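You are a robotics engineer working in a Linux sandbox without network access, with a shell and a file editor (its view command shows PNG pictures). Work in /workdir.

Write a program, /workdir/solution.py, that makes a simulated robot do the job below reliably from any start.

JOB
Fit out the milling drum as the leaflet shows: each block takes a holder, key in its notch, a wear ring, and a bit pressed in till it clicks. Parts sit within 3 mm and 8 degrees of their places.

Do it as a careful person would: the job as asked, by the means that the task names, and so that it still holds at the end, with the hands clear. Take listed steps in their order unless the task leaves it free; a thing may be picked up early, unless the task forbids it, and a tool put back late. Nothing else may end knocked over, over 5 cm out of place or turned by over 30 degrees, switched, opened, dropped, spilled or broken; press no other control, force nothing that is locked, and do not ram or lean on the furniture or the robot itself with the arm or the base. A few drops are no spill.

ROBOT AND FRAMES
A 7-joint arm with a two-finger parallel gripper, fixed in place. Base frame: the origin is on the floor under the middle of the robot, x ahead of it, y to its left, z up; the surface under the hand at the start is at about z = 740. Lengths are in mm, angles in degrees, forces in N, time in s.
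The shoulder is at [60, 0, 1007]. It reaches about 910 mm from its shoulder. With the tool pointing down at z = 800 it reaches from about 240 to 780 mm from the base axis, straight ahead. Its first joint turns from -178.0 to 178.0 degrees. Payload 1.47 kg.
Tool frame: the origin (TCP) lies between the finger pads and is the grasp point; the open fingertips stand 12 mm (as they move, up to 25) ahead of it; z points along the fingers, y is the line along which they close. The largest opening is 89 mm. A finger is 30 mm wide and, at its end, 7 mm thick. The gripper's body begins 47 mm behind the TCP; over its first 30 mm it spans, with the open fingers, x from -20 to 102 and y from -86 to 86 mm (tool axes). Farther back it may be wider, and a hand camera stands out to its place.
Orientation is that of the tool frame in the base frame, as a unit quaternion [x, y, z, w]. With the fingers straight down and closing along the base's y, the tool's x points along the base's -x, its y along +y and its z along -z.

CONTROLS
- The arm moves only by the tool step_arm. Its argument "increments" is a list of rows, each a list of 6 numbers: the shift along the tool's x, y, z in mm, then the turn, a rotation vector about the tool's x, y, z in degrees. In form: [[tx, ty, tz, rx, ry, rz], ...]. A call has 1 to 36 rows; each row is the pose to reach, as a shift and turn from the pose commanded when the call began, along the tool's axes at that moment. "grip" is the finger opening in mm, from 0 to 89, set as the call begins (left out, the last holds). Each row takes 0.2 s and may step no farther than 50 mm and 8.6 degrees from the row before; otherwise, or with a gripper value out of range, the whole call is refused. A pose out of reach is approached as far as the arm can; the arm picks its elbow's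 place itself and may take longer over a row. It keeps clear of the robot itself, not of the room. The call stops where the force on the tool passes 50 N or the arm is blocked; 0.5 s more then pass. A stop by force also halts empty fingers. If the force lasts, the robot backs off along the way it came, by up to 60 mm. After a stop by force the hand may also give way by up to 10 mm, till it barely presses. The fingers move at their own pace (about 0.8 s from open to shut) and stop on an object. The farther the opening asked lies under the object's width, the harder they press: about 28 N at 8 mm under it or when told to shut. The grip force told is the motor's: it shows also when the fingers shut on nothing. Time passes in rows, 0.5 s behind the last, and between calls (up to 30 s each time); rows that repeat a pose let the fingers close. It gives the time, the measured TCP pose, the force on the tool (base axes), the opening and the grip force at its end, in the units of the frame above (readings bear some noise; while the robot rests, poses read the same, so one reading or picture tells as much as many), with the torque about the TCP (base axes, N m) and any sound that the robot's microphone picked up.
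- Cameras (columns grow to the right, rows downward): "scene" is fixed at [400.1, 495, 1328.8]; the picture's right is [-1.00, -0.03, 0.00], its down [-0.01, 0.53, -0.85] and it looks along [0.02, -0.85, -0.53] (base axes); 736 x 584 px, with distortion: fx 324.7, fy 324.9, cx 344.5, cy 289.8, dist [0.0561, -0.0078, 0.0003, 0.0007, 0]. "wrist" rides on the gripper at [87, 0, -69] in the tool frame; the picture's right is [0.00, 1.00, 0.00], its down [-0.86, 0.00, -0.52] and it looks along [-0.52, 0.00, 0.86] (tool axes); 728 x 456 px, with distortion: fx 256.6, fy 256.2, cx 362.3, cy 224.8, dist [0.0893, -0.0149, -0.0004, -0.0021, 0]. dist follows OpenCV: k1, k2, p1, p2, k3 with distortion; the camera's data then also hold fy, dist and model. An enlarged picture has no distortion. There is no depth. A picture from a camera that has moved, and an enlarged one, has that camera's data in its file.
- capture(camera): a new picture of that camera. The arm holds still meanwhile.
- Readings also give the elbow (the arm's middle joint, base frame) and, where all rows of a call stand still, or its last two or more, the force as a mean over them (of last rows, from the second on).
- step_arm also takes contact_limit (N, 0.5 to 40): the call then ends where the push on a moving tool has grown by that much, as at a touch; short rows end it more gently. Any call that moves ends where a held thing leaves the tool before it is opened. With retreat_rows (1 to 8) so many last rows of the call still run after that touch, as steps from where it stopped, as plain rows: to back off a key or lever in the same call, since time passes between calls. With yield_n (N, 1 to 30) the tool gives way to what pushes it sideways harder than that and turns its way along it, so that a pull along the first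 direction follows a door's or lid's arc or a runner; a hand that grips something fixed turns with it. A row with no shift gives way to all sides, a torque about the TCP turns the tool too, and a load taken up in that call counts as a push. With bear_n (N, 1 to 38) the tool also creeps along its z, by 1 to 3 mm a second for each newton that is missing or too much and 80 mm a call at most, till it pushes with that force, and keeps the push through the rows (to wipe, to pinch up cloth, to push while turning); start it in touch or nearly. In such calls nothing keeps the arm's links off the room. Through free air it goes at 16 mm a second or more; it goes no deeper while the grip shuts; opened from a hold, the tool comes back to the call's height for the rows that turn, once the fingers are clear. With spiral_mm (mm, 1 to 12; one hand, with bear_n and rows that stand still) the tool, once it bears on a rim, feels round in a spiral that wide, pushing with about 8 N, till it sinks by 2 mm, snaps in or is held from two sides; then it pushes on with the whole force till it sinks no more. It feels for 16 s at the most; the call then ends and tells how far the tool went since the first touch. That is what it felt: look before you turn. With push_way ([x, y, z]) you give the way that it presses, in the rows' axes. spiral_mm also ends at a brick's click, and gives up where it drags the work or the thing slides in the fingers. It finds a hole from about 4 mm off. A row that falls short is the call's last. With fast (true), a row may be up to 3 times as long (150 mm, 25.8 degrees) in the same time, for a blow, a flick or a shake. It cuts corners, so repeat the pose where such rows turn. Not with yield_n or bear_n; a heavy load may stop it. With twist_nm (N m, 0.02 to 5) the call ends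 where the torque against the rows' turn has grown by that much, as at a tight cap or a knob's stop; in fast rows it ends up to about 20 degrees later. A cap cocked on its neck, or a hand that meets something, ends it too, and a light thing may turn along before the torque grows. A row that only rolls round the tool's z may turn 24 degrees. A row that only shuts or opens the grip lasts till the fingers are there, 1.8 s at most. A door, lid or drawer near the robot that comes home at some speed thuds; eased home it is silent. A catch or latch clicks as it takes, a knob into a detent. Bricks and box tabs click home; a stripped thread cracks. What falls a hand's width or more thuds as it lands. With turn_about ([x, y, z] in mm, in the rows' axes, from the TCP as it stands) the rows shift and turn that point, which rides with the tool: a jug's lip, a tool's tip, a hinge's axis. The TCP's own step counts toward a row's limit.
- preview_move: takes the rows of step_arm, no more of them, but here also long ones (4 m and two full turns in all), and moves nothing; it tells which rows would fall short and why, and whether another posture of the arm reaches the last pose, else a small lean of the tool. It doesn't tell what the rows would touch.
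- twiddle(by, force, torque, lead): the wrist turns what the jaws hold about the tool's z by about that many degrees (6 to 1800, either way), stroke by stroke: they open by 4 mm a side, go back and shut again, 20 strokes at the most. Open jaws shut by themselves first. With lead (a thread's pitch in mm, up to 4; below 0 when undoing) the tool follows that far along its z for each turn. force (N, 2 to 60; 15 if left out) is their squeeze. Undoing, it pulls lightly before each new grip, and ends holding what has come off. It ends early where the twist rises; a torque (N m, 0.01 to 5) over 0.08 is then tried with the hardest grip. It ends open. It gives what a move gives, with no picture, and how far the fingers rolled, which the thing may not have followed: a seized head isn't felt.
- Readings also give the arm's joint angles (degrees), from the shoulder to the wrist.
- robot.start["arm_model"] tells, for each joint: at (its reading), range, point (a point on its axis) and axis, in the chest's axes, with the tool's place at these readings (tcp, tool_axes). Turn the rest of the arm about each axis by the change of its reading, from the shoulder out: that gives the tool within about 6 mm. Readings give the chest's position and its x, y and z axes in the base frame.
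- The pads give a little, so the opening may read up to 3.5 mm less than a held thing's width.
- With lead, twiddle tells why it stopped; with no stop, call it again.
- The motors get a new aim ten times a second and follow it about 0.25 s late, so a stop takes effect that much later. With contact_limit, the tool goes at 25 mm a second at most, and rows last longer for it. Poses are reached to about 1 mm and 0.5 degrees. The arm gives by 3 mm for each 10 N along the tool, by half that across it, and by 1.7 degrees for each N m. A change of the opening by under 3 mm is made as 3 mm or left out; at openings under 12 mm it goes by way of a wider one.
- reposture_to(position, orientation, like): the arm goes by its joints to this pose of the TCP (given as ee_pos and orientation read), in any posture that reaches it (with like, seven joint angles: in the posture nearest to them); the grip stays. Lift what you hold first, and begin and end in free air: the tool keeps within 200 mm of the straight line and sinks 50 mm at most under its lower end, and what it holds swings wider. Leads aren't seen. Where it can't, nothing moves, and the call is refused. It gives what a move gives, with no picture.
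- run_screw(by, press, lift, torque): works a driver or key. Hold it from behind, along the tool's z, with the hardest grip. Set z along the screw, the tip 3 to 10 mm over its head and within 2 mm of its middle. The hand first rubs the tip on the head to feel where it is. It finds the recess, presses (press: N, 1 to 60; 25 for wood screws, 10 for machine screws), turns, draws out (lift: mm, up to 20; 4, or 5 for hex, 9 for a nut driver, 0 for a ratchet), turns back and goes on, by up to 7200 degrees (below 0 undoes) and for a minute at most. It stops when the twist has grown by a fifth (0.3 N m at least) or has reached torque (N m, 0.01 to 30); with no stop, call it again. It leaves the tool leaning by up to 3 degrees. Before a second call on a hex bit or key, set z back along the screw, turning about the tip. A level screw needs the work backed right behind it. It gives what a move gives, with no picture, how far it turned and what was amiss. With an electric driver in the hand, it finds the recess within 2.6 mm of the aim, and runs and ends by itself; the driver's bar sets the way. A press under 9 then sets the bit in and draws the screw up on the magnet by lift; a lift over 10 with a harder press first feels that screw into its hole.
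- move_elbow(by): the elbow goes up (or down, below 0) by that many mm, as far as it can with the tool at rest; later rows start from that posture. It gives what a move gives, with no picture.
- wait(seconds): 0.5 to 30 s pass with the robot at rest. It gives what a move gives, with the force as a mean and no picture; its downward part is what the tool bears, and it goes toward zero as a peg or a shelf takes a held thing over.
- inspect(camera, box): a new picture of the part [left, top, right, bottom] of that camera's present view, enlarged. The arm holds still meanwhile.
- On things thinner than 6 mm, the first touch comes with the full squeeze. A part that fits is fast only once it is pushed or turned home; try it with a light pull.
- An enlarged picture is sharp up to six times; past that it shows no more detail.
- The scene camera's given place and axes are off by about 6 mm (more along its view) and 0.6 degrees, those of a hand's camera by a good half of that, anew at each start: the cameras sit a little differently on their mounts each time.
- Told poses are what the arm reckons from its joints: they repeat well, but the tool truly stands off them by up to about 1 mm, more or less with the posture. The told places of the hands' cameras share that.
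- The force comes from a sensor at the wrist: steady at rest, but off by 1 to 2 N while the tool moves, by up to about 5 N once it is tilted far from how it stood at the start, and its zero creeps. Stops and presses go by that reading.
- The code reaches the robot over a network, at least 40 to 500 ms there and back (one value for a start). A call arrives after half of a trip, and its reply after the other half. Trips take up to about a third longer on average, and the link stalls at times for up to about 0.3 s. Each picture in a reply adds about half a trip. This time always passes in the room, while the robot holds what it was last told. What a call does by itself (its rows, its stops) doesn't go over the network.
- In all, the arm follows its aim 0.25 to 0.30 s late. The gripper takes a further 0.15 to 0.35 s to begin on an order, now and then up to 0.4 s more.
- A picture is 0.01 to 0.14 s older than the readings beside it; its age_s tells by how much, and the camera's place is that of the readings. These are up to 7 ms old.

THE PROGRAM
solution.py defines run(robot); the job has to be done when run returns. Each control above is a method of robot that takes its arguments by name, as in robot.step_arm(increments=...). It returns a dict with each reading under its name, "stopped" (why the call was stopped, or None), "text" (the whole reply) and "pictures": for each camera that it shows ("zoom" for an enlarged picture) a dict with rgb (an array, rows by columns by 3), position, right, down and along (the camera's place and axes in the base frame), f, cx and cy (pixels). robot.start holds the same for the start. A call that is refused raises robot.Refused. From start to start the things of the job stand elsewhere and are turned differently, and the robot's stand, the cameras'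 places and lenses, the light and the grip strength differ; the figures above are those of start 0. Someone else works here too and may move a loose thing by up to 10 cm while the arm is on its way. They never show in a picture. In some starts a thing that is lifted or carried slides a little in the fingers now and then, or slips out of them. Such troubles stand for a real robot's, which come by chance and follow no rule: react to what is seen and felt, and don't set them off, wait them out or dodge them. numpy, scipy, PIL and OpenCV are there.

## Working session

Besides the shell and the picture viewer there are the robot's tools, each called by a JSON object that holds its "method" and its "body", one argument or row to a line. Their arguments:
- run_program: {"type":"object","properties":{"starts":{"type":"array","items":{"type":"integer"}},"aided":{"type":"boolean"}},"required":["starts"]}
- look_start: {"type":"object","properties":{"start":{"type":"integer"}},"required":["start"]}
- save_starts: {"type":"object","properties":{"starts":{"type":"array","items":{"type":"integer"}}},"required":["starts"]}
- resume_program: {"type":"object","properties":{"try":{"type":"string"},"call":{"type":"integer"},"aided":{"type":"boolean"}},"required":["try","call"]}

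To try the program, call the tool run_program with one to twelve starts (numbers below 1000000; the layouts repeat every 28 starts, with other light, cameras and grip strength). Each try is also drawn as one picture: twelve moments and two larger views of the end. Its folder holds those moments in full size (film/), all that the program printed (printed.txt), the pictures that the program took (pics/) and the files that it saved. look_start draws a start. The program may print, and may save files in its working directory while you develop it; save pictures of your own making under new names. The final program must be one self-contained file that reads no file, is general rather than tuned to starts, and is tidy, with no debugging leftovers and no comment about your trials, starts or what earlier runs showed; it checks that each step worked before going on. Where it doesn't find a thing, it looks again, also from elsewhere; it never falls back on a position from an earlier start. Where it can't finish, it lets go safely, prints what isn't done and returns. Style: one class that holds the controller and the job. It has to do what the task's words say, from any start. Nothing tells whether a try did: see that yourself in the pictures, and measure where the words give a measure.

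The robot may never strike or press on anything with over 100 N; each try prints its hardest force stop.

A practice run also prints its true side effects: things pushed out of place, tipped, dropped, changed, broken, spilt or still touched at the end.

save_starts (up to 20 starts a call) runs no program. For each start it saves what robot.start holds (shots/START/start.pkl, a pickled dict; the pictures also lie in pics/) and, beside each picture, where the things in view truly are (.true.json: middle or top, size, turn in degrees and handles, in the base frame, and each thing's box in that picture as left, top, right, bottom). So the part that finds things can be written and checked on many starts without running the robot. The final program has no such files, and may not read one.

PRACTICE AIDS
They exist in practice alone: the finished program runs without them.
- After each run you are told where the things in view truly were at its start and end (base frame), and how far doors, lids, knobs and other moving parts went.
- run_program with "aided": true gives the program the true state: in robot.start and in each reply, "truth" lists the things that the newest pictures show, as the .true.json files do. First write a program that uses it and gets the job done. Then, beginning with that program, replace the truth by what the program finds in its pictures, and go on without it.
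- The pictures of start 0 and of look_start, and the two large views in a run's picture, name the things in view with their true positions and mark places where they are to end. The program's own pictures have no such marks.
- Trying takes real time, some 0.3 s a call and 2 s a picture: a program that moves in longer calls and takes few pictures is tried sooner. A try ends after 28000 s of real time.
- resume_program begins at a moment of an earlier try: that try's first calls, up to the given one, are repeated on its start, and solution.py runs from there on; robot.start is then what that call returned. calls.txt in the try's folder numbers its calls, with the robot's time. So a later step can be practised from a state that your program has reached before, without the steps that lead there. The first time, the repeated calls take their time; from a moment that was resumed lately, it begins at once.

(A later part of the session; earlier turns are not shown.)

```bash
cd /workdir; sed -n 1,620p solution.py
```

```text
"""Fits out a milling drum: a holder, a wear ring and a cutter bit for each of its four blocks.

Lengths are in mm, angles in degrees, forces in N. Poses are 4 x 4 matrices in the base frame.
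"""
from contextlib import suppress
from itertools import islice, product
from types import SimpleNamespace

import cv2
import numpy as np
from numpy.linalg import inv as inverse, norm
from scipy import ndimage
from scipy.optimize import least_squares
from scipy.spatial import ConvexHull
from scipy.spatial.transform import Rotation

X, Y, Z = np.eye(3)
ASKEW = np.array([0.3, 0.7, 0.1])   # an x axis for frames whose roll doesn't matter


# ---------------------------------------------------------------- geometry

def unit(v):
    v = np.asarray(v, float)
    return v / (norm(v, axis=-1, keepdims=True) + 1e-12)


def pose(place=(0, 0, 0), turn=(0, 0, 0)):
    """The pose with this place and this rotation vector; either may be a stack."""
    place, turn = np.broadcast_arrays(np.asarray(place, float), np.asarray(turn, float))
    out = np.zeros(place.shape[:-1] + (4, 4))
    rotation = Rotation.from_rotvec(np.radians(turn).reshape(-1, 3))
    out[..., :3, :3] = rotation.as_matrix().reshape(place.shape + (3,))
    out[..., :3, 3] = place
    out[..., 3, 3] = 1
    return out


def spin(axis, angle):
    return pose(turn=np.multiply.outer(angle, axis))


def frame(place, z, x):
    """The pose at this place with this z axis, and its x axis as near as can be to x."""
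    z = unit(z)
    y = unit(np.cross(z, x))
    out = pose(place)
    out[:3, :3] = np.c_[np.cross(y, z), y, z]
    return out


def apply(T, points):
    return np.asarray(points, float) @ np.swapaxes(T[..., :3, :3], -1, -2) + (
        T[..., None, :3, 3] if T.ndim > 2 else T[:3, 3])


def turn_of(T):
    return Rotation.from_matrix(T[..., :3, :3]).as_rotvec(degrees=True)


def angle(a, b):
    return np.degrees(np.arccos(np.clip((unit(a) * unit(b)).sum(-1), -1, 1)))


def heading(v):
    return np.degrees(np.arctan2(v[..., 1], v[..., 0]))


def level(bearing):
    """The horizontal unit vector with this heading."""
    a = np.radians(bearing)
    return np.stack([np.cos(a), np.sin(a), 0 * a], -1)


def wrap(a):
    return (a + 180) % 360 - 180


def soft(value, edge, width):
    """A smooth step from 0 to 1 as the value passes the edge."""
    return np.clip(0.5 + (value - edge) / (2 * width), 0, 1)


def mean_of_seen(layers):
    """The mean of a stack of images, leaving out what is not a number."""
    return np.float32(np.nansum(layers, 0) / np.maximum(np.isfinite(layers).sum(0), 1))


def box(x, y, z):
    """All points with one each of these coordinates."""
    return np.array(list(product(x, y, z)), float)


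def barrel(*profile):
    """The corners of a convex body of revolution with this (radius, height) profile."""
    return np.vstack([level(np.arange(0, 360, 22.5)) * r + Z * z for r, z in profile])


def solid(corners):
    """A convex body as its corners, its bounding planes and its bounding sphere."""
    planes = np.unique(ConvexHull(corners).equations.round(4), axis=0)
    middle = (corners.min(0) + corners.max(0)) / 2
    return SimpleNamespace(corners=corners, planes=planes, middle=middle,
                           radius=norm(corners - middle, axis=1).max())


def placed(T, solids):
    """These solids, brought to a pose."""
    back = inverse(T)
    return [SimpleNamespace(corners=apply(T, s.corners), planes=s.planes @ back,
                            middle=apply(T, s.middle), radius=s.radius) for s in solids]


def gap(points, solids, most=30.0):
    """The distance of each point from the nearest solid (below 0 inside), up to `most`."""
    flat = np.ascontiguousarray(points.reshape(-1, 3).T, np.float32)
    out = np.full(flat.shape[1], most, np.float32)
    low, high = flat.min(1), flat.max(1)
    for s in solids:
        a, b = np.float32([s.corners.min(0) - most, s.corners.max(0) + most])
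        if (a < high).all() and (b > low).all():
            near = np.flatnonzero(((flat > a[:, None]) & (flat < b[:, None])).all(0))
            normals, offsets = np.hsplit(np.float32(s.planes), [3])
            out[near] = np.minimum(out[near], (normals @ flat[:, near] + offsets).max(0))
    return out.reshape(points.shape[:-1])


def first_hit(origin, ways, solids, shrink=0.0):
    """How far rays from the origin along these unit vectors run till they meet a solid."""
    out = np.full(len(ways), np.inf)
    for s in solids:
        to = s.middle - origin
        near = np.flatnonzero(to @ to - (ways @ to) ** 2 < s.radius ** 2)
        if len(near):
            rate = s.planes[:, :3] @ ways[near].T
            rate[np.abs(rate) < 1e-9] = 1e-9
            run = -(s.planes[:, :3] @ origin + s.planes[:, 3] + shrink)[:, None] / rate
            enter = np.where(rate < 0, run, 0).max(0)
            leave = np.where(rate > 0, run, np.inf).min(0)
            out[near] = np.minimum(out[near], np.where(enter < leave, enter, np.inf))
    return out


def skin(corners, pitch):
    """Points on the faces of a six-faced body whose corners are in the order of box()."""
    c = corners.reshape(2, 2, 2, 3)
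    steps = [np.linspace(0, 1, int(norm(np.diff(c, axis=k), axis=-1).max() / pitch) + 2)
             for k in range(3)]
    t = np.array(list(product(*steps)))
    t = t[((t == 0) | (t == 1)).any(1)]
    w = np.stack([1 - t, t], -1)
    return np.einsum('ni,nj,nk,ijkd->nd', w[:, 0], w[:, 1], w[:, 2], c)


def line(a, b, count):
    """Edge points: rows of a place and a tangent."""
    a, b = np.asarray(a, float), np.asarray(b, float)
    t = np.linspace(0.1, 0.9, count)[:, None]
    return np.hstack([a + t * (b - a), np.tile(unit(b - a), (count, 1))])


def circle(radius, centre, count, start=0, end=360):
    """Edge points on a level arc."""
    a = start + (np.arange(count) + 0.5) / count * (end - start)
    return np.hstack([level(a) * radius + centre, level(a + 90)])


def moved(T, edges):
    """These edge points, brought to a pose."""
    return np.hstack([apply(T, edges[:, :3]), edges[:, 3:] @ T[:3, :3].T])


# ---------------------------------------------------------------- the things of the job

BENCH_HEIGHT = 740.0

# The drum's frame lies on the bench under its middle, with x away from the side that the blocks
# lean to. A block's frame lies in the mouth of its bore, with z out of it and x to the notch.
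BLOCKS = [pose(place) @ spin(Z, 180) @ spin(Y, lean) for place, lean in (
    ((63.9, -120, 108.1), 16), ((29.9, -40, 121.1), 22),
    ((-5.3, 40, 130.6), 28), ((-41.3, 120, 136.3), 34))]
BLOCK_FACE = np.vstack(
    [line((-29, -28, 0), (-29, 28, 0), 10), circle(14.1, 0, 24, 30, 330)]
    + [line((a, s * b, 0), (c, s * d, 0), count) for s in (1, -1) for a, b, c, d, count in (
        (-29, 28, 19, 28, 8), (19, 28, 29, 20, 3), (29, 20, 29, 5.6, 3), (14, 5.6, 29, 5.6, 4))])
FACES = np.vstack([moved(block, BLOCK_FACE) for block in BLOCKS])
SHELL = [pose((-78, 0, -216.5)) @ spin(Y, lean) @ pose(300 * Z) for lean in (1, 11, 21, 31)]
DRUM = [solid(corners) for corners in (
    [box((-98.5, 98.5), (-207, 207), (0, 10))]
    + [barrel((11, 10), (9, 19)) + (x, y, 0) for x in (-74, 74) for y in (-190, 190)]
    + [apply(T, box((-26, 26), (-170, 170), (-14, 0))) for T in SHELL]
    + [np.array([(x, y + t, z) for t in (-5, 5) for x, z in ((-85, 10), (85, 10), (85, 25),
                                                             (0, 60), (-85, 70))], float)
       for y in (-140, 140)]
    + [apply(T, [(x, y, z) for y in (-28, 28)
                 for x, z in ((29, 0), (-29, 0), (-30.5, -33), (-17.5, -100), (29, -90))])
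       for T in BLOCKS])]

# The bench top reaches this far in the drum's frame; its back strip holds stores.
BENCH_X, BENCH_Y = (-220, 365), (-650, 650)
STORES = [solid(box((x, 800), (-900, 900), (0, z))) for x, z in ((365, 240), (500, 900))]

# A part's frame lies in its underside with z along its axis; a holder's key is on its x side.
KEY = np.array([(x, y, z) for y in (-5, 5)
                for x, z in ((12, 23), (27, 23), (27, 60.4), (21.4, 67), (12, 67))], float)
KEY_EDGES = np.vstack(
    [line((a, y, b), (c, y, d), count) for y in (-5, 5) for a, b, c, d, count in (
        (27, 25, 27, 60.4, 8), (27, 60.4, 21.5, 67, 3),
        (21.5, 36, 21.5, 67, 6), (15, 24, 27, 24, 3))]
    + [line((x, -5, z), (x, 5, z), 3) for x, z in ((27, 60.4), (21.9, 67), (27, 23))])
PROFILES = {
    'holder': [((11.7, 0), (13.7, 2), (13.7, 35)), ((22, 35), (22, 75.5), (20.5, 77)),
               ((13.4, 77), (13.4, 82), (12.4, 83))],
    'ring': [((22, 0), (22, 10))],
    'bit': [((8, 0), (9.7, 2), (9.7, 44)), ((19, 44), (19, 55.5)), ((15, 55.5), (15, 62)),
            ((17.2, 62), (9, 83)), ((8.5, 83), (5, 92), (0.3, 97))]}
RIMS = {
    'holder': ((11.7, 0), (13.7, 2), (22, 35), (22, 75.5), (20.5, 77), (13.4, 82), (10.4, 83)),
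    'ring': ((21.8, 10), (14.2, 10)),
    'bit': ((8, 0), (19, 44), (19, 55.5), (17.2, 62), (9, 83))}
MIDDLE = {'holder': 50.0, 'ring': 5.0, 'bit': 55.0}
PARTS = tuple(PROFILES)
FLIPPED = pose(10 * Z, 180 * X)     # a ring is the same either way up

# How high a fitted part's underside lies over its block's face, and how far it has to go from
# where it begins to enter. A bit's retainer bites over the last stretch, and holds it there.
SEAT = {'holder': -35.0, 'ring': 42.0, 'bit': 8.0}
TRAVEL = {'holder': 35.0, 'ring': 6.0, 'bit': 40.0}
RETAINED = 20.0

# The wooden stands: half width, height and the radius of their four holes.
STANDS = {'holder stand': (70, 36, 15), 'bit stand': (65, 40, 11.2)}
LEAFLET_TOP = np.array([112.0, 0, 265])

SHAPES = {kind: [solid(barrel(*piece)) for piece in pieces] for kind, pieces in PROFILES.items()}
SURFACE = {kind: np.vstack([s.corners for s in solids]) for kind, solids in SHAPES.items()}
SHAPES['key'] = [solid(KEY)]
SHAPES['leaflet'] = [solid(np.array([p + Y * y for y in (-210, 210) for p in (
    0 * X, LEAFLET_TOP, LEAFLET_TOP + 81 * X, 193 * X)]))]
SHAPES.update({kind: [solid(box((-half, half), (-half, half), (0, height)))]
               for kind, (half, height, _) in STANDS.items()})
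EDGES = {kind: np.vstack([circle(r, Z * z, int(r) + 8) for r, z in rims])
         for kind, rims in RIMS.items()}
EDGES['leaflet'] = np.vstack([line(-210 * Y, 210 * Y, 40)] + [
    line(Y * y, Y * y + 0.5 * LEAFLET_TOP, 14) for y in (-210, 210)])
EDGES.update({
    kind: np.vstack([moved(spin(Z, a), edges) for a in (0, 90, 180, 270) for edges in (
        line((half, -half, height), (half, half, height), 8), circle(hole, (37, 37, height), 14))])
    for kind, (half, height, hole) in STANDS.items()})

# First guesses for the joints, each with the elbow's swivel; all but the first serve near the base.
POSTURES = ((0, (0, 0, 0, 110, 0, 65, 0)), (90, (80, 20, -70, 160, 35, 40, 0)),
            (-90, (-80, 20, 70, 160, -35, 40, 0)))
WRIST_CAMERA = frame((87, 0, -69.6), (-0.517, 0, 0.856), Y)
ALL_WAYS = np.vstack([(spin(Z, np.linspace(0, 360, count, False)) @ spin(Y, tilt))[:, :3, 2]
                      for tilt, count in ((0, 1), (20, 8), (45, 14), (70, 20), (90, 24), (110, 20),
                                          (135, 14), (160, 8), (180, 1))])
CARRY_HEIGHT = 58.0     # a carried part just clears the stands and what lies on the bench
CLIMB_SPEED = 200.0     # mm a second
SHOVES = np.arange(20, 101, 20)
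COMPASS = level(np.arange(0, 360, 20))
NO_PLAN = SimpleNamespace(cost=np.inf, thing=None, act=None)
FAINT = 0.3     # if a picture bears out a smaller share of a model's edges, the thing isn't there
SURE = 0.42     # from this share on, a fit is believed
GOOD = 0.56     # from this share on, no other pose is tried
IN_VIEW = 9     # so many of the hand's pieces can show in the wrist camera


def fingertip(opening):
    """How far the fingertips stand ahead of the TCP at this opening."""
    return np.sqrt(51.7 ** 2 - (opening / 2 - 10) ** 2) - 26.5


def hand_pieces(opening):
    """The hand in the tool frame, as six-faced bodies, each with the pitch to sample it at."""
    y, z = opening / 2, fingertip(opening)
    corner = z - 60 - 20 * (opening / 89) ** 0.7
    link = np.array([(x, *p) for x in (-7, 7) for p in (
        (y + 12, z - 55), (y + 18, z - 42), (y + 38, corner - 14), (y + 51, corner + 3))])
    finger = [(box((-15.5, 15.5), (y, y + 7.5), (z - 40, z)), 4),
              (box((-8.5, 8.5), (y + 7.5, y + 14), (z - 40, z - 8)), 6),
              (box((-14, 14), (y + 2, y + 19), (z - 56, z - 38)), 8), (link, 8)]
    body = box((-25, 25), (-52, 52), (-155, -47))
    body[::2, 0] *= 1.5
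    stalk = box((35, 88), (-6, 6), (-128, -112))
    stalk[4:, 2] += 32
    return finger + [(c * (1, -1, 1), pitch) for c, pitch in finger] + [
        (body, 14), (stalk, 14), (box((76, 108), (-15, 15), (-99, -65)), 12),
        (box((-55, -30), (-18, 18), (-121, -80)), 12),
        (box((-42, 42), (-55, 55), (-280, -155)), 25)]


def hand_points(opening, coarse=1.0):
    """Points all over the hand, in the tool frame."""
    return np.vstack([skin(corners, pitch * coarse) for corners, pitch in hand_pieces(opening)])


def grips(kind, first_roll):
    """The ways to hold a part: the tool's poses in the part's frame, their widths and their costs.

    They come as arrays by style and by roll about the part's axis. A style is a pitch about the
    closing line and a place on the pads; with a pitch above 0 the camera faces the part's foot.
    """
    styles = []
    for pitch in [-8, 8, *range(-60, 61, 15)] if kind == 'ring' else range(-165, 181, 15):
        sine, cosine = abs(np.sin(np.radians(pitch))), np.cos(np.radians(pitch))
        if kind == 'ring':
            # The pads' lowest corners stay just off the bench, so far aside of the ring's axis.
            asides = {0: (15.5, 7.5, 23.5), 8: (10, 20), 15: (5.5, 13)}.get(
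                abs(pitch), [(45 - abs(pitch)) / 5.5])
            places = [(5, np.copysign(1, pitch) * (15.5 - 3.5 * sine - aside * cosine),
                       3.5 * cosine - aside * sine, abs(pitch) / 15 + 0.5 * (k > 0))
                      for k, aside in enumerate(asides)]
        elif kind == 'holder':
            places = [(57.5, 0, 12, 0), (57.5, 6, 8, 0.5), (57.5, -6, 8, 0.5), (66, 0, 7, 0.8),
                      (55, 0, 4, 1.5)]
        else:
            places = [(50, 0, 13, 0), (50, 0, 8, 0.2), (50, 0, 4, 0.7)] + [
                (50, sign * side, 8, 0.2) for sign in (1, -1) for side in (5, 9.5)]
        styles += [(pitch, *place) for place in places]
    pitch, height, side, reach, cost = np.array(styles).T[..., None]
    rolls = first_roll + np.arange(0, 360, 15)
    centred = pose(height[..., None] * Z) @ spin(Z, rolls) @ spin(Y, 180 - pitch)
    width = 38.0 if kind == 'bit' else 44.0
    bulge, across = np.zeros(centred.shape[:2]), level(rolls)[:, 1]
    if kind == 'holder':
        # The key may lie under a pad; unless it lies flat on it, the holder is apt to roll.
        x, y, z = np.moveaxis(apply(inverse(centred), KEY_EDGES[:, :3]), -1, 0)
        under = (np.abs(x + side[..., None]) < 16) & (z < reach[..., None] + 0.5)
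< truncated lines 330-333 >
...                            reach - fingertip(width + bulge)), -1)
    found = centred @ pose(shift), width + bulge, cost + np.abs(pitch) / 90 + 0 * bulge
    if kind != 'holder':
        return found
    # A holder also just fits between the fingers end to end.
    endwise = (pose(41.5 * Z) @ spin(Z, rolls) @ spin(Y, 90) @ spin(Z, [[90], [-90]])
               @ pose(Z * (8 - fingertip(83))))
    each = np.ones(endwise.shape[:2])
    return tuple(map(np.vstack, zip(found, (endwise, 83 * each, 6 * each))))


def shank_grips(kind, first_roll):
    """Like grips, for holding a part by its shank with the very fingertips."""
    width = 2 * PROFILES[kind][0][-1][0]
    pitch, height, side = box(range(-165, 181, 15), (6, 16, 26), (-9, 0, 9)).T[..., None]
    poses = (pose(height[..., None] * Z) @ spin(Z, first_roll + np.arange(0, 360, 10))
             @ spin(Y, 180 - pitch) @ pose(Z * (4 - fingertip(width)) - side[..., None] * X))
    widths = np.full(poses.shape[:2], width)
    return poses, widths, (55 - height) / 12 + 0 * widths


def overhang(kind, grip):
    """How far short of its seat a part is when the pads of this grip come down on the ring."""
    if kind != 'bit':
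        return np.zeros(grip.shape[:-2])
    pad = apply(grip, skin(box((-15.5, 15.5), (0, 0.1), fingertip(38) - np.array([40, 0])), 2))
    over_ring = np.hypot(pad[..., 0], pad[..., 1]) < 13
    return np.maximum(0, 44.5 - np.where(over_ring, pad[..., 2], np.inf).min(-1))


def on_the_way_in(kind):
    """Poses of a part along its way into its seat, in the seat's frame."""
    return pose(np.outer(np.arange(0, TRAVEL[kind], 4), Z))


def ways_out(tools):
    """Two ways along which the fingers slide off a part: the most upward one, and straight back."""
    closing = tools[..., :3, 1]
    return np.array([unit(Z - closing * closing[..., 2:]), -tools[..., :3, 2]])


def cheapest(plans):
    """The plan to prefer: a cheap one, that fits the part at once, of a part already looked at."""
    return min((plan for plan in plans if plan.cost < np.inf), default=NO_PLAN,
               key=lambda plan: plan.cost + 2 * (plan.act == 'shift') - 2 * plan.thing.examined)


class Trouble(Exception):
    """A step didn't work out."""


class Lost(Trouble):
    """A step didn't work out, and a part has to be looked for again."""

    def __init__(self, why, thing):
        super().__init__(why)
        self.thing = thing


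class DrumFitter:
    """The controller and the job."""

    def __init__(self, robot):
        self.robot = robot
        self.held = None                # the part in the fingers
        self.sounds = []
        self.read(robot.start)
        self.chest = pose(robot.start['chest position'])
        self.chest[:3, :3] = np.transpose(robot.start['chest axes'])
        self.arm = {key: np.array(value, float) for key, value in robot.start['arm_model'].items()}
        self.shoulder = apply(self.chest, self.arm['point'][1])
        self.lens = robot.start['pictures']['wrist']
        self.mount = np.eye(4)          # the wrist camera's true pose in its told pose
        self.wood = None                # the bench's colour in the wrist camera
        self.bench = BENCH_HEIGHT
        self.drum = None
        self.things = []
        self.mishaps = []               # tool poses at which something went wrong
        self.refuted = {kind: [] for kind in PARTS}     # spots where a close look found no part
        self.setbacks = {kind: np.zeros(len(BLOCKS)) for kind in PARTS}
        self.sound_up_to = None         # the last stage after which the drum was looked over

    # ------------------------------------------------------------ the arm

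    def read(self, reply):
        """Takes in a reply of the robot, and checks that a held part is still held."""
        self.reply = reply
        self.tool = pose(reply['ee_pos'],
                         Rotation.from_quat(reply['orientation']).as_rotvec(degrees=True))
        self.joints = np.array(reply['joint angles'], float)
        self.opening = reply['gripper_width']
        self.sounds.append(str(reply.get('heard', '')))
        if self.held is not None and (self.opening < 6 or 'left the' in str(reply.get('stopped'))):
            self.feel_for_part()
        return reply

    def feel_for_part(self):
        """After a slip, finds out whether the part is gone or still hangs in the fingers."""
        thing, self.held = self.held, None
        thing.pose = self.tool @ thing.in_hand
        if self.opening >= 6:
            self.set_grip(0)
        if self.opening < 6:
            raise Lost(f'the {thing.kind} slipped out of the fingers', thing)
        thing.in_hand, self.held = pose(20 * Z) @ thing.in_hand, thing
        raise Trouble(f'the {thing.kind} slipped to the fingertips')

    def forward(self, joints):
        """For a stack of joint angles: the tool's poses, and the joints' points and axes."""
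        arm = self.arm
        T = np.tile(self.chest, (len(joints), 1, 1))
        points, axes = [], []
        for point, axis, turned in zip(arm['point'], unit(arm['axis']), (joints - arm['at']).T):
            points.append(T[:, :3, :3] @ point + T[:, :3, 3])
            axes.append(T[:, :3, :3] @ axis)
            step = spin(axis, turned)
            step[:, :3, 3] = point - step[:, :3, :3] @ point
            T = T @ step
        tool = frame(arm['tcp'], arm['tool_axes'][2], arm['tool_axes'][0])
        return T @ tool, np.stack(points, 1), np.stack(axes, 1)

    def solve(self, poses, q, swivel):
        """Joint angles near q for a stack of poses, with the elbow swung so many mm to the left,
        and the strain of each: 0 if easy, more near the arm's limits, infinite if out of reach."""
        left = unit(np.cross(Z, poses[:, :3, 3] - 247 * poses[:, :3, 2] - self.shoulder))
        for _ in range(20):
            T, points, axes = self.forward(q)
            aside = swivel - ((points[:, 3] - self.shoulder) * left).sum(1)
            miss = np.c_[(poses - T)[:, :3, 3], 4 * turn_of(poses @ inverse(T)), 0.1 * aside]
            swing = np.radians(np.cross(axes, points[:, 3:4] - points)) @ left[..., None]
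            swing[:, 3:] = 0
            J = np.concatenate([np.radians(np.cross(axes, T[:, None, :3, 3] - points)), 4 * axes,
                                0.1 * swing], 2)
            step = (J @ np.linalg.solve(J.transpose(0, 2, 1) @ J + 0.03 * np.eye(7),
                                        miss[..., None]))[..., 0]
            q = q + step * np.minimum(1, 25 / (np.abs(step).max(1, keepdims=True) + 1e-9))
            q[:, 3] = np.clip(q[:, 3], 26, 179)
        q = wrap(q)
        strain = (np.maximum(0, 55 - q[:, 3]) / 25 + np.maximum(0, q[:, 3] - 145) / 20
                  + np.maximum(0, 25 - q[:, 5]) / 25 + np.maximum(0, q[:, 5] - 130) / 30
                  + np.maximum(0, np.abs(q[:, 4]) - 90) / 50
                  + np.maximum(0, np.abs(q[:, 6]) - 120) / 60 + np.abs(swivel) / 90
                  + np.maximum(0, np.abs(q[:, 1]) - 15) * (q[:, 3] > 140) / 20)
        low, high = self.arm['range'].T
        fine = ((norm(miss[:, :6], axis=1) < 1)
                & (q > low + 6).all(1) & (q < high - 6).all(1))
        return q, np.where(fine, strain, np.inf)

    def postures(self, poses, like=None):
        """The easiest joint angles for a stack of poses, or those near `like`, and the strain."""
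        if like is not None:
            q = np.broadcast_to(like, (len(poses), 7))
            T, points, _ = self.forward(q)
            left = unit(np.cross(Z, T[:, :3, 3] - 247 * T[:, :3, 2] - self.shoulder))
            return self.solve(poses, q, ((points[:, 3] - self.shoulder) * left).sum(1))
        wrist = poses[:, :3, 3] - 247 * poses[:, :3, 2] - self.shoulder
        joints, strain = np.zeros((len(poses), 7)), np.full(len(poses), np.inf)
        todo = np.arange(len(poses))
        for swivel, seed in POSTURES:
            q = np.tile(np.array(seed, float), (len(todo), 1))
            q[:, 0] += heading(wrist[todo])
            twist = inverse(self.forward(q)[0]) @ poses[todo]
            q[:, 6] = np.degrees(np.arctan2(twist[:, 1, 0] - twist[:, 0, 1],
                                            twist[:, 0, 0] + twist[:, 1, 1]))
            q, cost = self.solve(poses[todo], q, swivel)
            better = (cost < strain[todo]) | (swivel == 0)
            joints[todo[better]], strain[todo[better]] = q[better], cost[better]
            todo = np.flatnonzero((strain > 1.2) & (norm(wrist, axis=1) < 380))
            if not len(todo):
                break
        return joints, strain

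    def follow(self, poses, pace=45.0, **options):
        """Moves the tool through these poses; returns why it was stopped, or None."""
        path, last = [], self.tool
        for T in poses:
            shift, turn = T[:3, 3] - last[:3, 3], turn_of(inverse(last) @ T)
            count = int(max(norm(shift) / pace, norm(turn) / 7.5)) + 1
            path += [pose(shift * t) @ last @ pose(turn=turn * t)
                     for t in np.arange(1, count + 1) / count]
            last = T
        start = self.tool
        for k in range(0, len(path), 36):
            steps = inverse(start) @ np.array(path[k:k + 36])
            rows = np.hstack([steps[:, :3, 3], turn_of(steps)])
            if self.read(self.robot.step_arm(increments=rows.tolist(), **options))['stopped']:
                return self.reply['stopped']
            start = path[k:k + 36][-1]
        return None

    def offset(self, T):
        """How far the tool is from this pose, with a degree counted as 2 mm."""
        miss = inverse(self.tool) @ T
        return max(norm(miss[:3, 3]), 2 * norm(turn_of(miss)))

        self.read(self.robot.step_arm(increments=[[0.0] * 6], grip=float(np.clip(opening, 0, 89))))

    # ------------------------------------------------------------ pictures

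    def view(self, picture, on_hand=True):
        """A picture with its camera, and with the hand as it stood when it was taken."""
        told = frame(picture['position'], picture['along'], picture['right'])
        lab = cv2.cvtColor(picture['rgb'].astype(np.float32) / 255, cv2.COLOR_RGB2Lab)
        return SimpleNamespace(
            rgb=picture['rgb'], lab=cv2.GaussianBlur(lab, (0, 0), 0.8) * np.float32([1, 1.3, 1.3]),
            told=told, camera=told @ self.mount if on_hand else told, lens=picture,
            hand=placed(self.tool, [solid(c) for c, _ in hand_pieces(self.opening)[:IN_VIEW]]))

    @staticmethod
    def pixels(camera, lens, points):
        """Where points show in a picture; far outside it if they are out of the lens's field."""
        p = (points - camera[:3, 3]) @ camera[:3, :3]
        depth = np.maximum(p[..., 2], 1e-3)
        x, y = p[..., 0] / depth, p[..., 1] / depth
        r2 = x * x + y * y
        if 'dist' in lens:
            k1, k2, p1, p2, k3 = lens['dist']
            gain = 1 + r2 * (k1 + r2 * (k2 + r2 * k3))
            x, y = (x * gain + 2 * p1 * x * y + p2 * (r2 + 2 * x * x),
                    y * gain + 2 * p2 * x * y + p1 * (r2 + 2 * y * y))
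        out = np.stack([lens['cx'] + lens['f'] * x, lens['cy'] + lens.get('fy', lens['f']) * y], -1)
        out[r2 > 4] = -1000
        return out.astype(np.float32)

    def sample(self, view, image, points, outside=np.nan):
        """The image's values where the points show."""
        at = self.pixels(view.camera, view.lens, points).reshape(-1, 2)
        count = len(at)
        at = np.pad(at, ((0, -count % 512), (0, 0))).reshape(-1, 512, 2)
        values = cv2.remap(image, at, None, cv2.INTER_LINEAR, borderValue=(outside,) * 4)
        return values.reshape(-1, *image.shape[2:])[:count].reshape(
            points.shape[:-1] + image.shape[2:])

    def in_sight(self, view, points, solids, shrink=0.5):
        """Which of the points lie in the picture, with no solid before them."""
        eye, at = view.camera[:3, 3], self.pixels(view.camera, view.lens, points)
        framed = ((at > 0) & (at < view.rgb.shape[1::-1])).all(1)
        return framed & (first_hit(eye, unit(points - eye), solids, shrink)
                         > norm(points - eye, axis=1))

    def photograph(self, points):
        """An enlarged wrist picture that holds these points."""
        at = self.pixels(self.tool @ WRIST_CAMERA @ self.mount, self.lens, points)
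        size = np.array(self.lens['rgb'].shape[1::-1])
        low, high = np.clip(at.min(0), 0, size), np.clip(at.max(0), 0, size)
        half = size / 2 * np.clip(((high - low) / size).max(), 1 / 6, 1)
        middle = np.clip((low + high) / 2, half, size - half)
        area = np.r_[middle - half, middle + half].round().astype(int).tolist()
        return self.view(self.robot.inspect(camera='wrist', box=area)['pictures']['zoom'])

    # ------------------------------------------------------------ fitting models to edges

    def seek(self, view, edges, reach):
        """Looks across each model edge for the picture's edge, up to `reach` mm to either side.

        Returns the directions looked along, how far off the edges lie, and how clear they are.
        """
        points, tangents = edges[:, :3], edges[:, 3:]
        rays = points - view.camera[:3, 3]
        across = unit(np.cross(rays, tangents))
        pixel = np.median(rays @ view.camera[:3, 2]) / view.lens['f']
        reach = max(reach, 2 * pixel)
        count = int(np.clip(reach / (0.6 * pixel), 4, 24))
        step = reach / count
        offsets = np.arange(-count - 2, count + 3) * step
        probes = (points[:, None, None] + offsets[:, None, None] * across[:, None, None]
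                  + np.array([-1, 0, 1])[:, None] * max(0.7, 1.5 * pixel) * tangents[:, None, None])
        colour = self.sample(view, view.lab, probes).mean(2)
        change = norm(colour[:, 2:] - colour[:, :-2], axis=2) / min(1, step / pixel)
        inside = np.isfinite(change[:, count + 1])
        change = np.nan_to_num(change)
        before, here, after = change[:, :-2], change[:, 1:-1], change[:, 2:]
        offsets = offsets[2:-2]
        merit = (np.sqrt(here) * ((here > before) & (here >= after))
                 * np.exp(-1.2 * (offsets / reach) ** 2))
        best = np.arange(len(edges)), merit.argmax(1)
        bend = np.minimum(before[best] - 2 * here[best] + after[best], -1e-6)
        shift = offsets[best[1]] + step * np.clip((before[best] - after[best]) / (2 * bend), -1, 1)
        clear = soft(here[best], 3.5, 2.5) * (merit[best] > 0)
        return SimpleNamespace(points=points[inside], across=across[inside], shift=shift[inside],
                               clear=clear[inside], inside=inside, pixel=pixel, reach=reach)

    @staticmethod
    def robust_step(J, shift, clear, scale, stiffness, pull):
        """The parameter change that best explains the shifts, with little heed to stray ones."""
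        change = np.zeros(J.shape[1])
        for widen in (3, 2, 1.4, 1, 1):
```

```bash
cd /workdir; sed -n 1645,1660p solution.py; python3 -c "import solution; print('ok')"; rm -rf __pycache__; cp solution.py dev/final_a.py
```

```text
            hand = hand_points(opening, 2)
            for way in nudge.ways if few else ():
                least, outward = 10, way @ self.drum[:3, 0] < 0.2
                for length, stroke in zip(nudge.lengths, nudge.strokes):
                    path = pose(np.outer((stroke - 12, stroke), way))[:, None] @ tools
                    least = np.minimum(least, self.room(path, hand, solids, 10).min(0))
                    swept = body + np.linspace(0, length, 12)[:, None, None] * way
                    room, spot = gap(swept, solids, 10).min(1), self.middle(thing) + way * length
                    if (least.max() < 1 or room.min() < min(room[0], 0) - 2
                            or self.inland(spot) < 45 + nudge.stray * outward):
                        break
                    costs = nudge.costs[few] + np.where(least > 1, (10 - least) / 5, np.inf)
                    top = np.argsort(costs)[:12]
                    costs = costs[top] + self.rate(path[-1, top], opening, Z, solids) / 2
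                    options.append(SimpleNamespace(
                        cost=costs.min() + length / 45 + self.tightness(spot, solids), thing=thing,
ok
```

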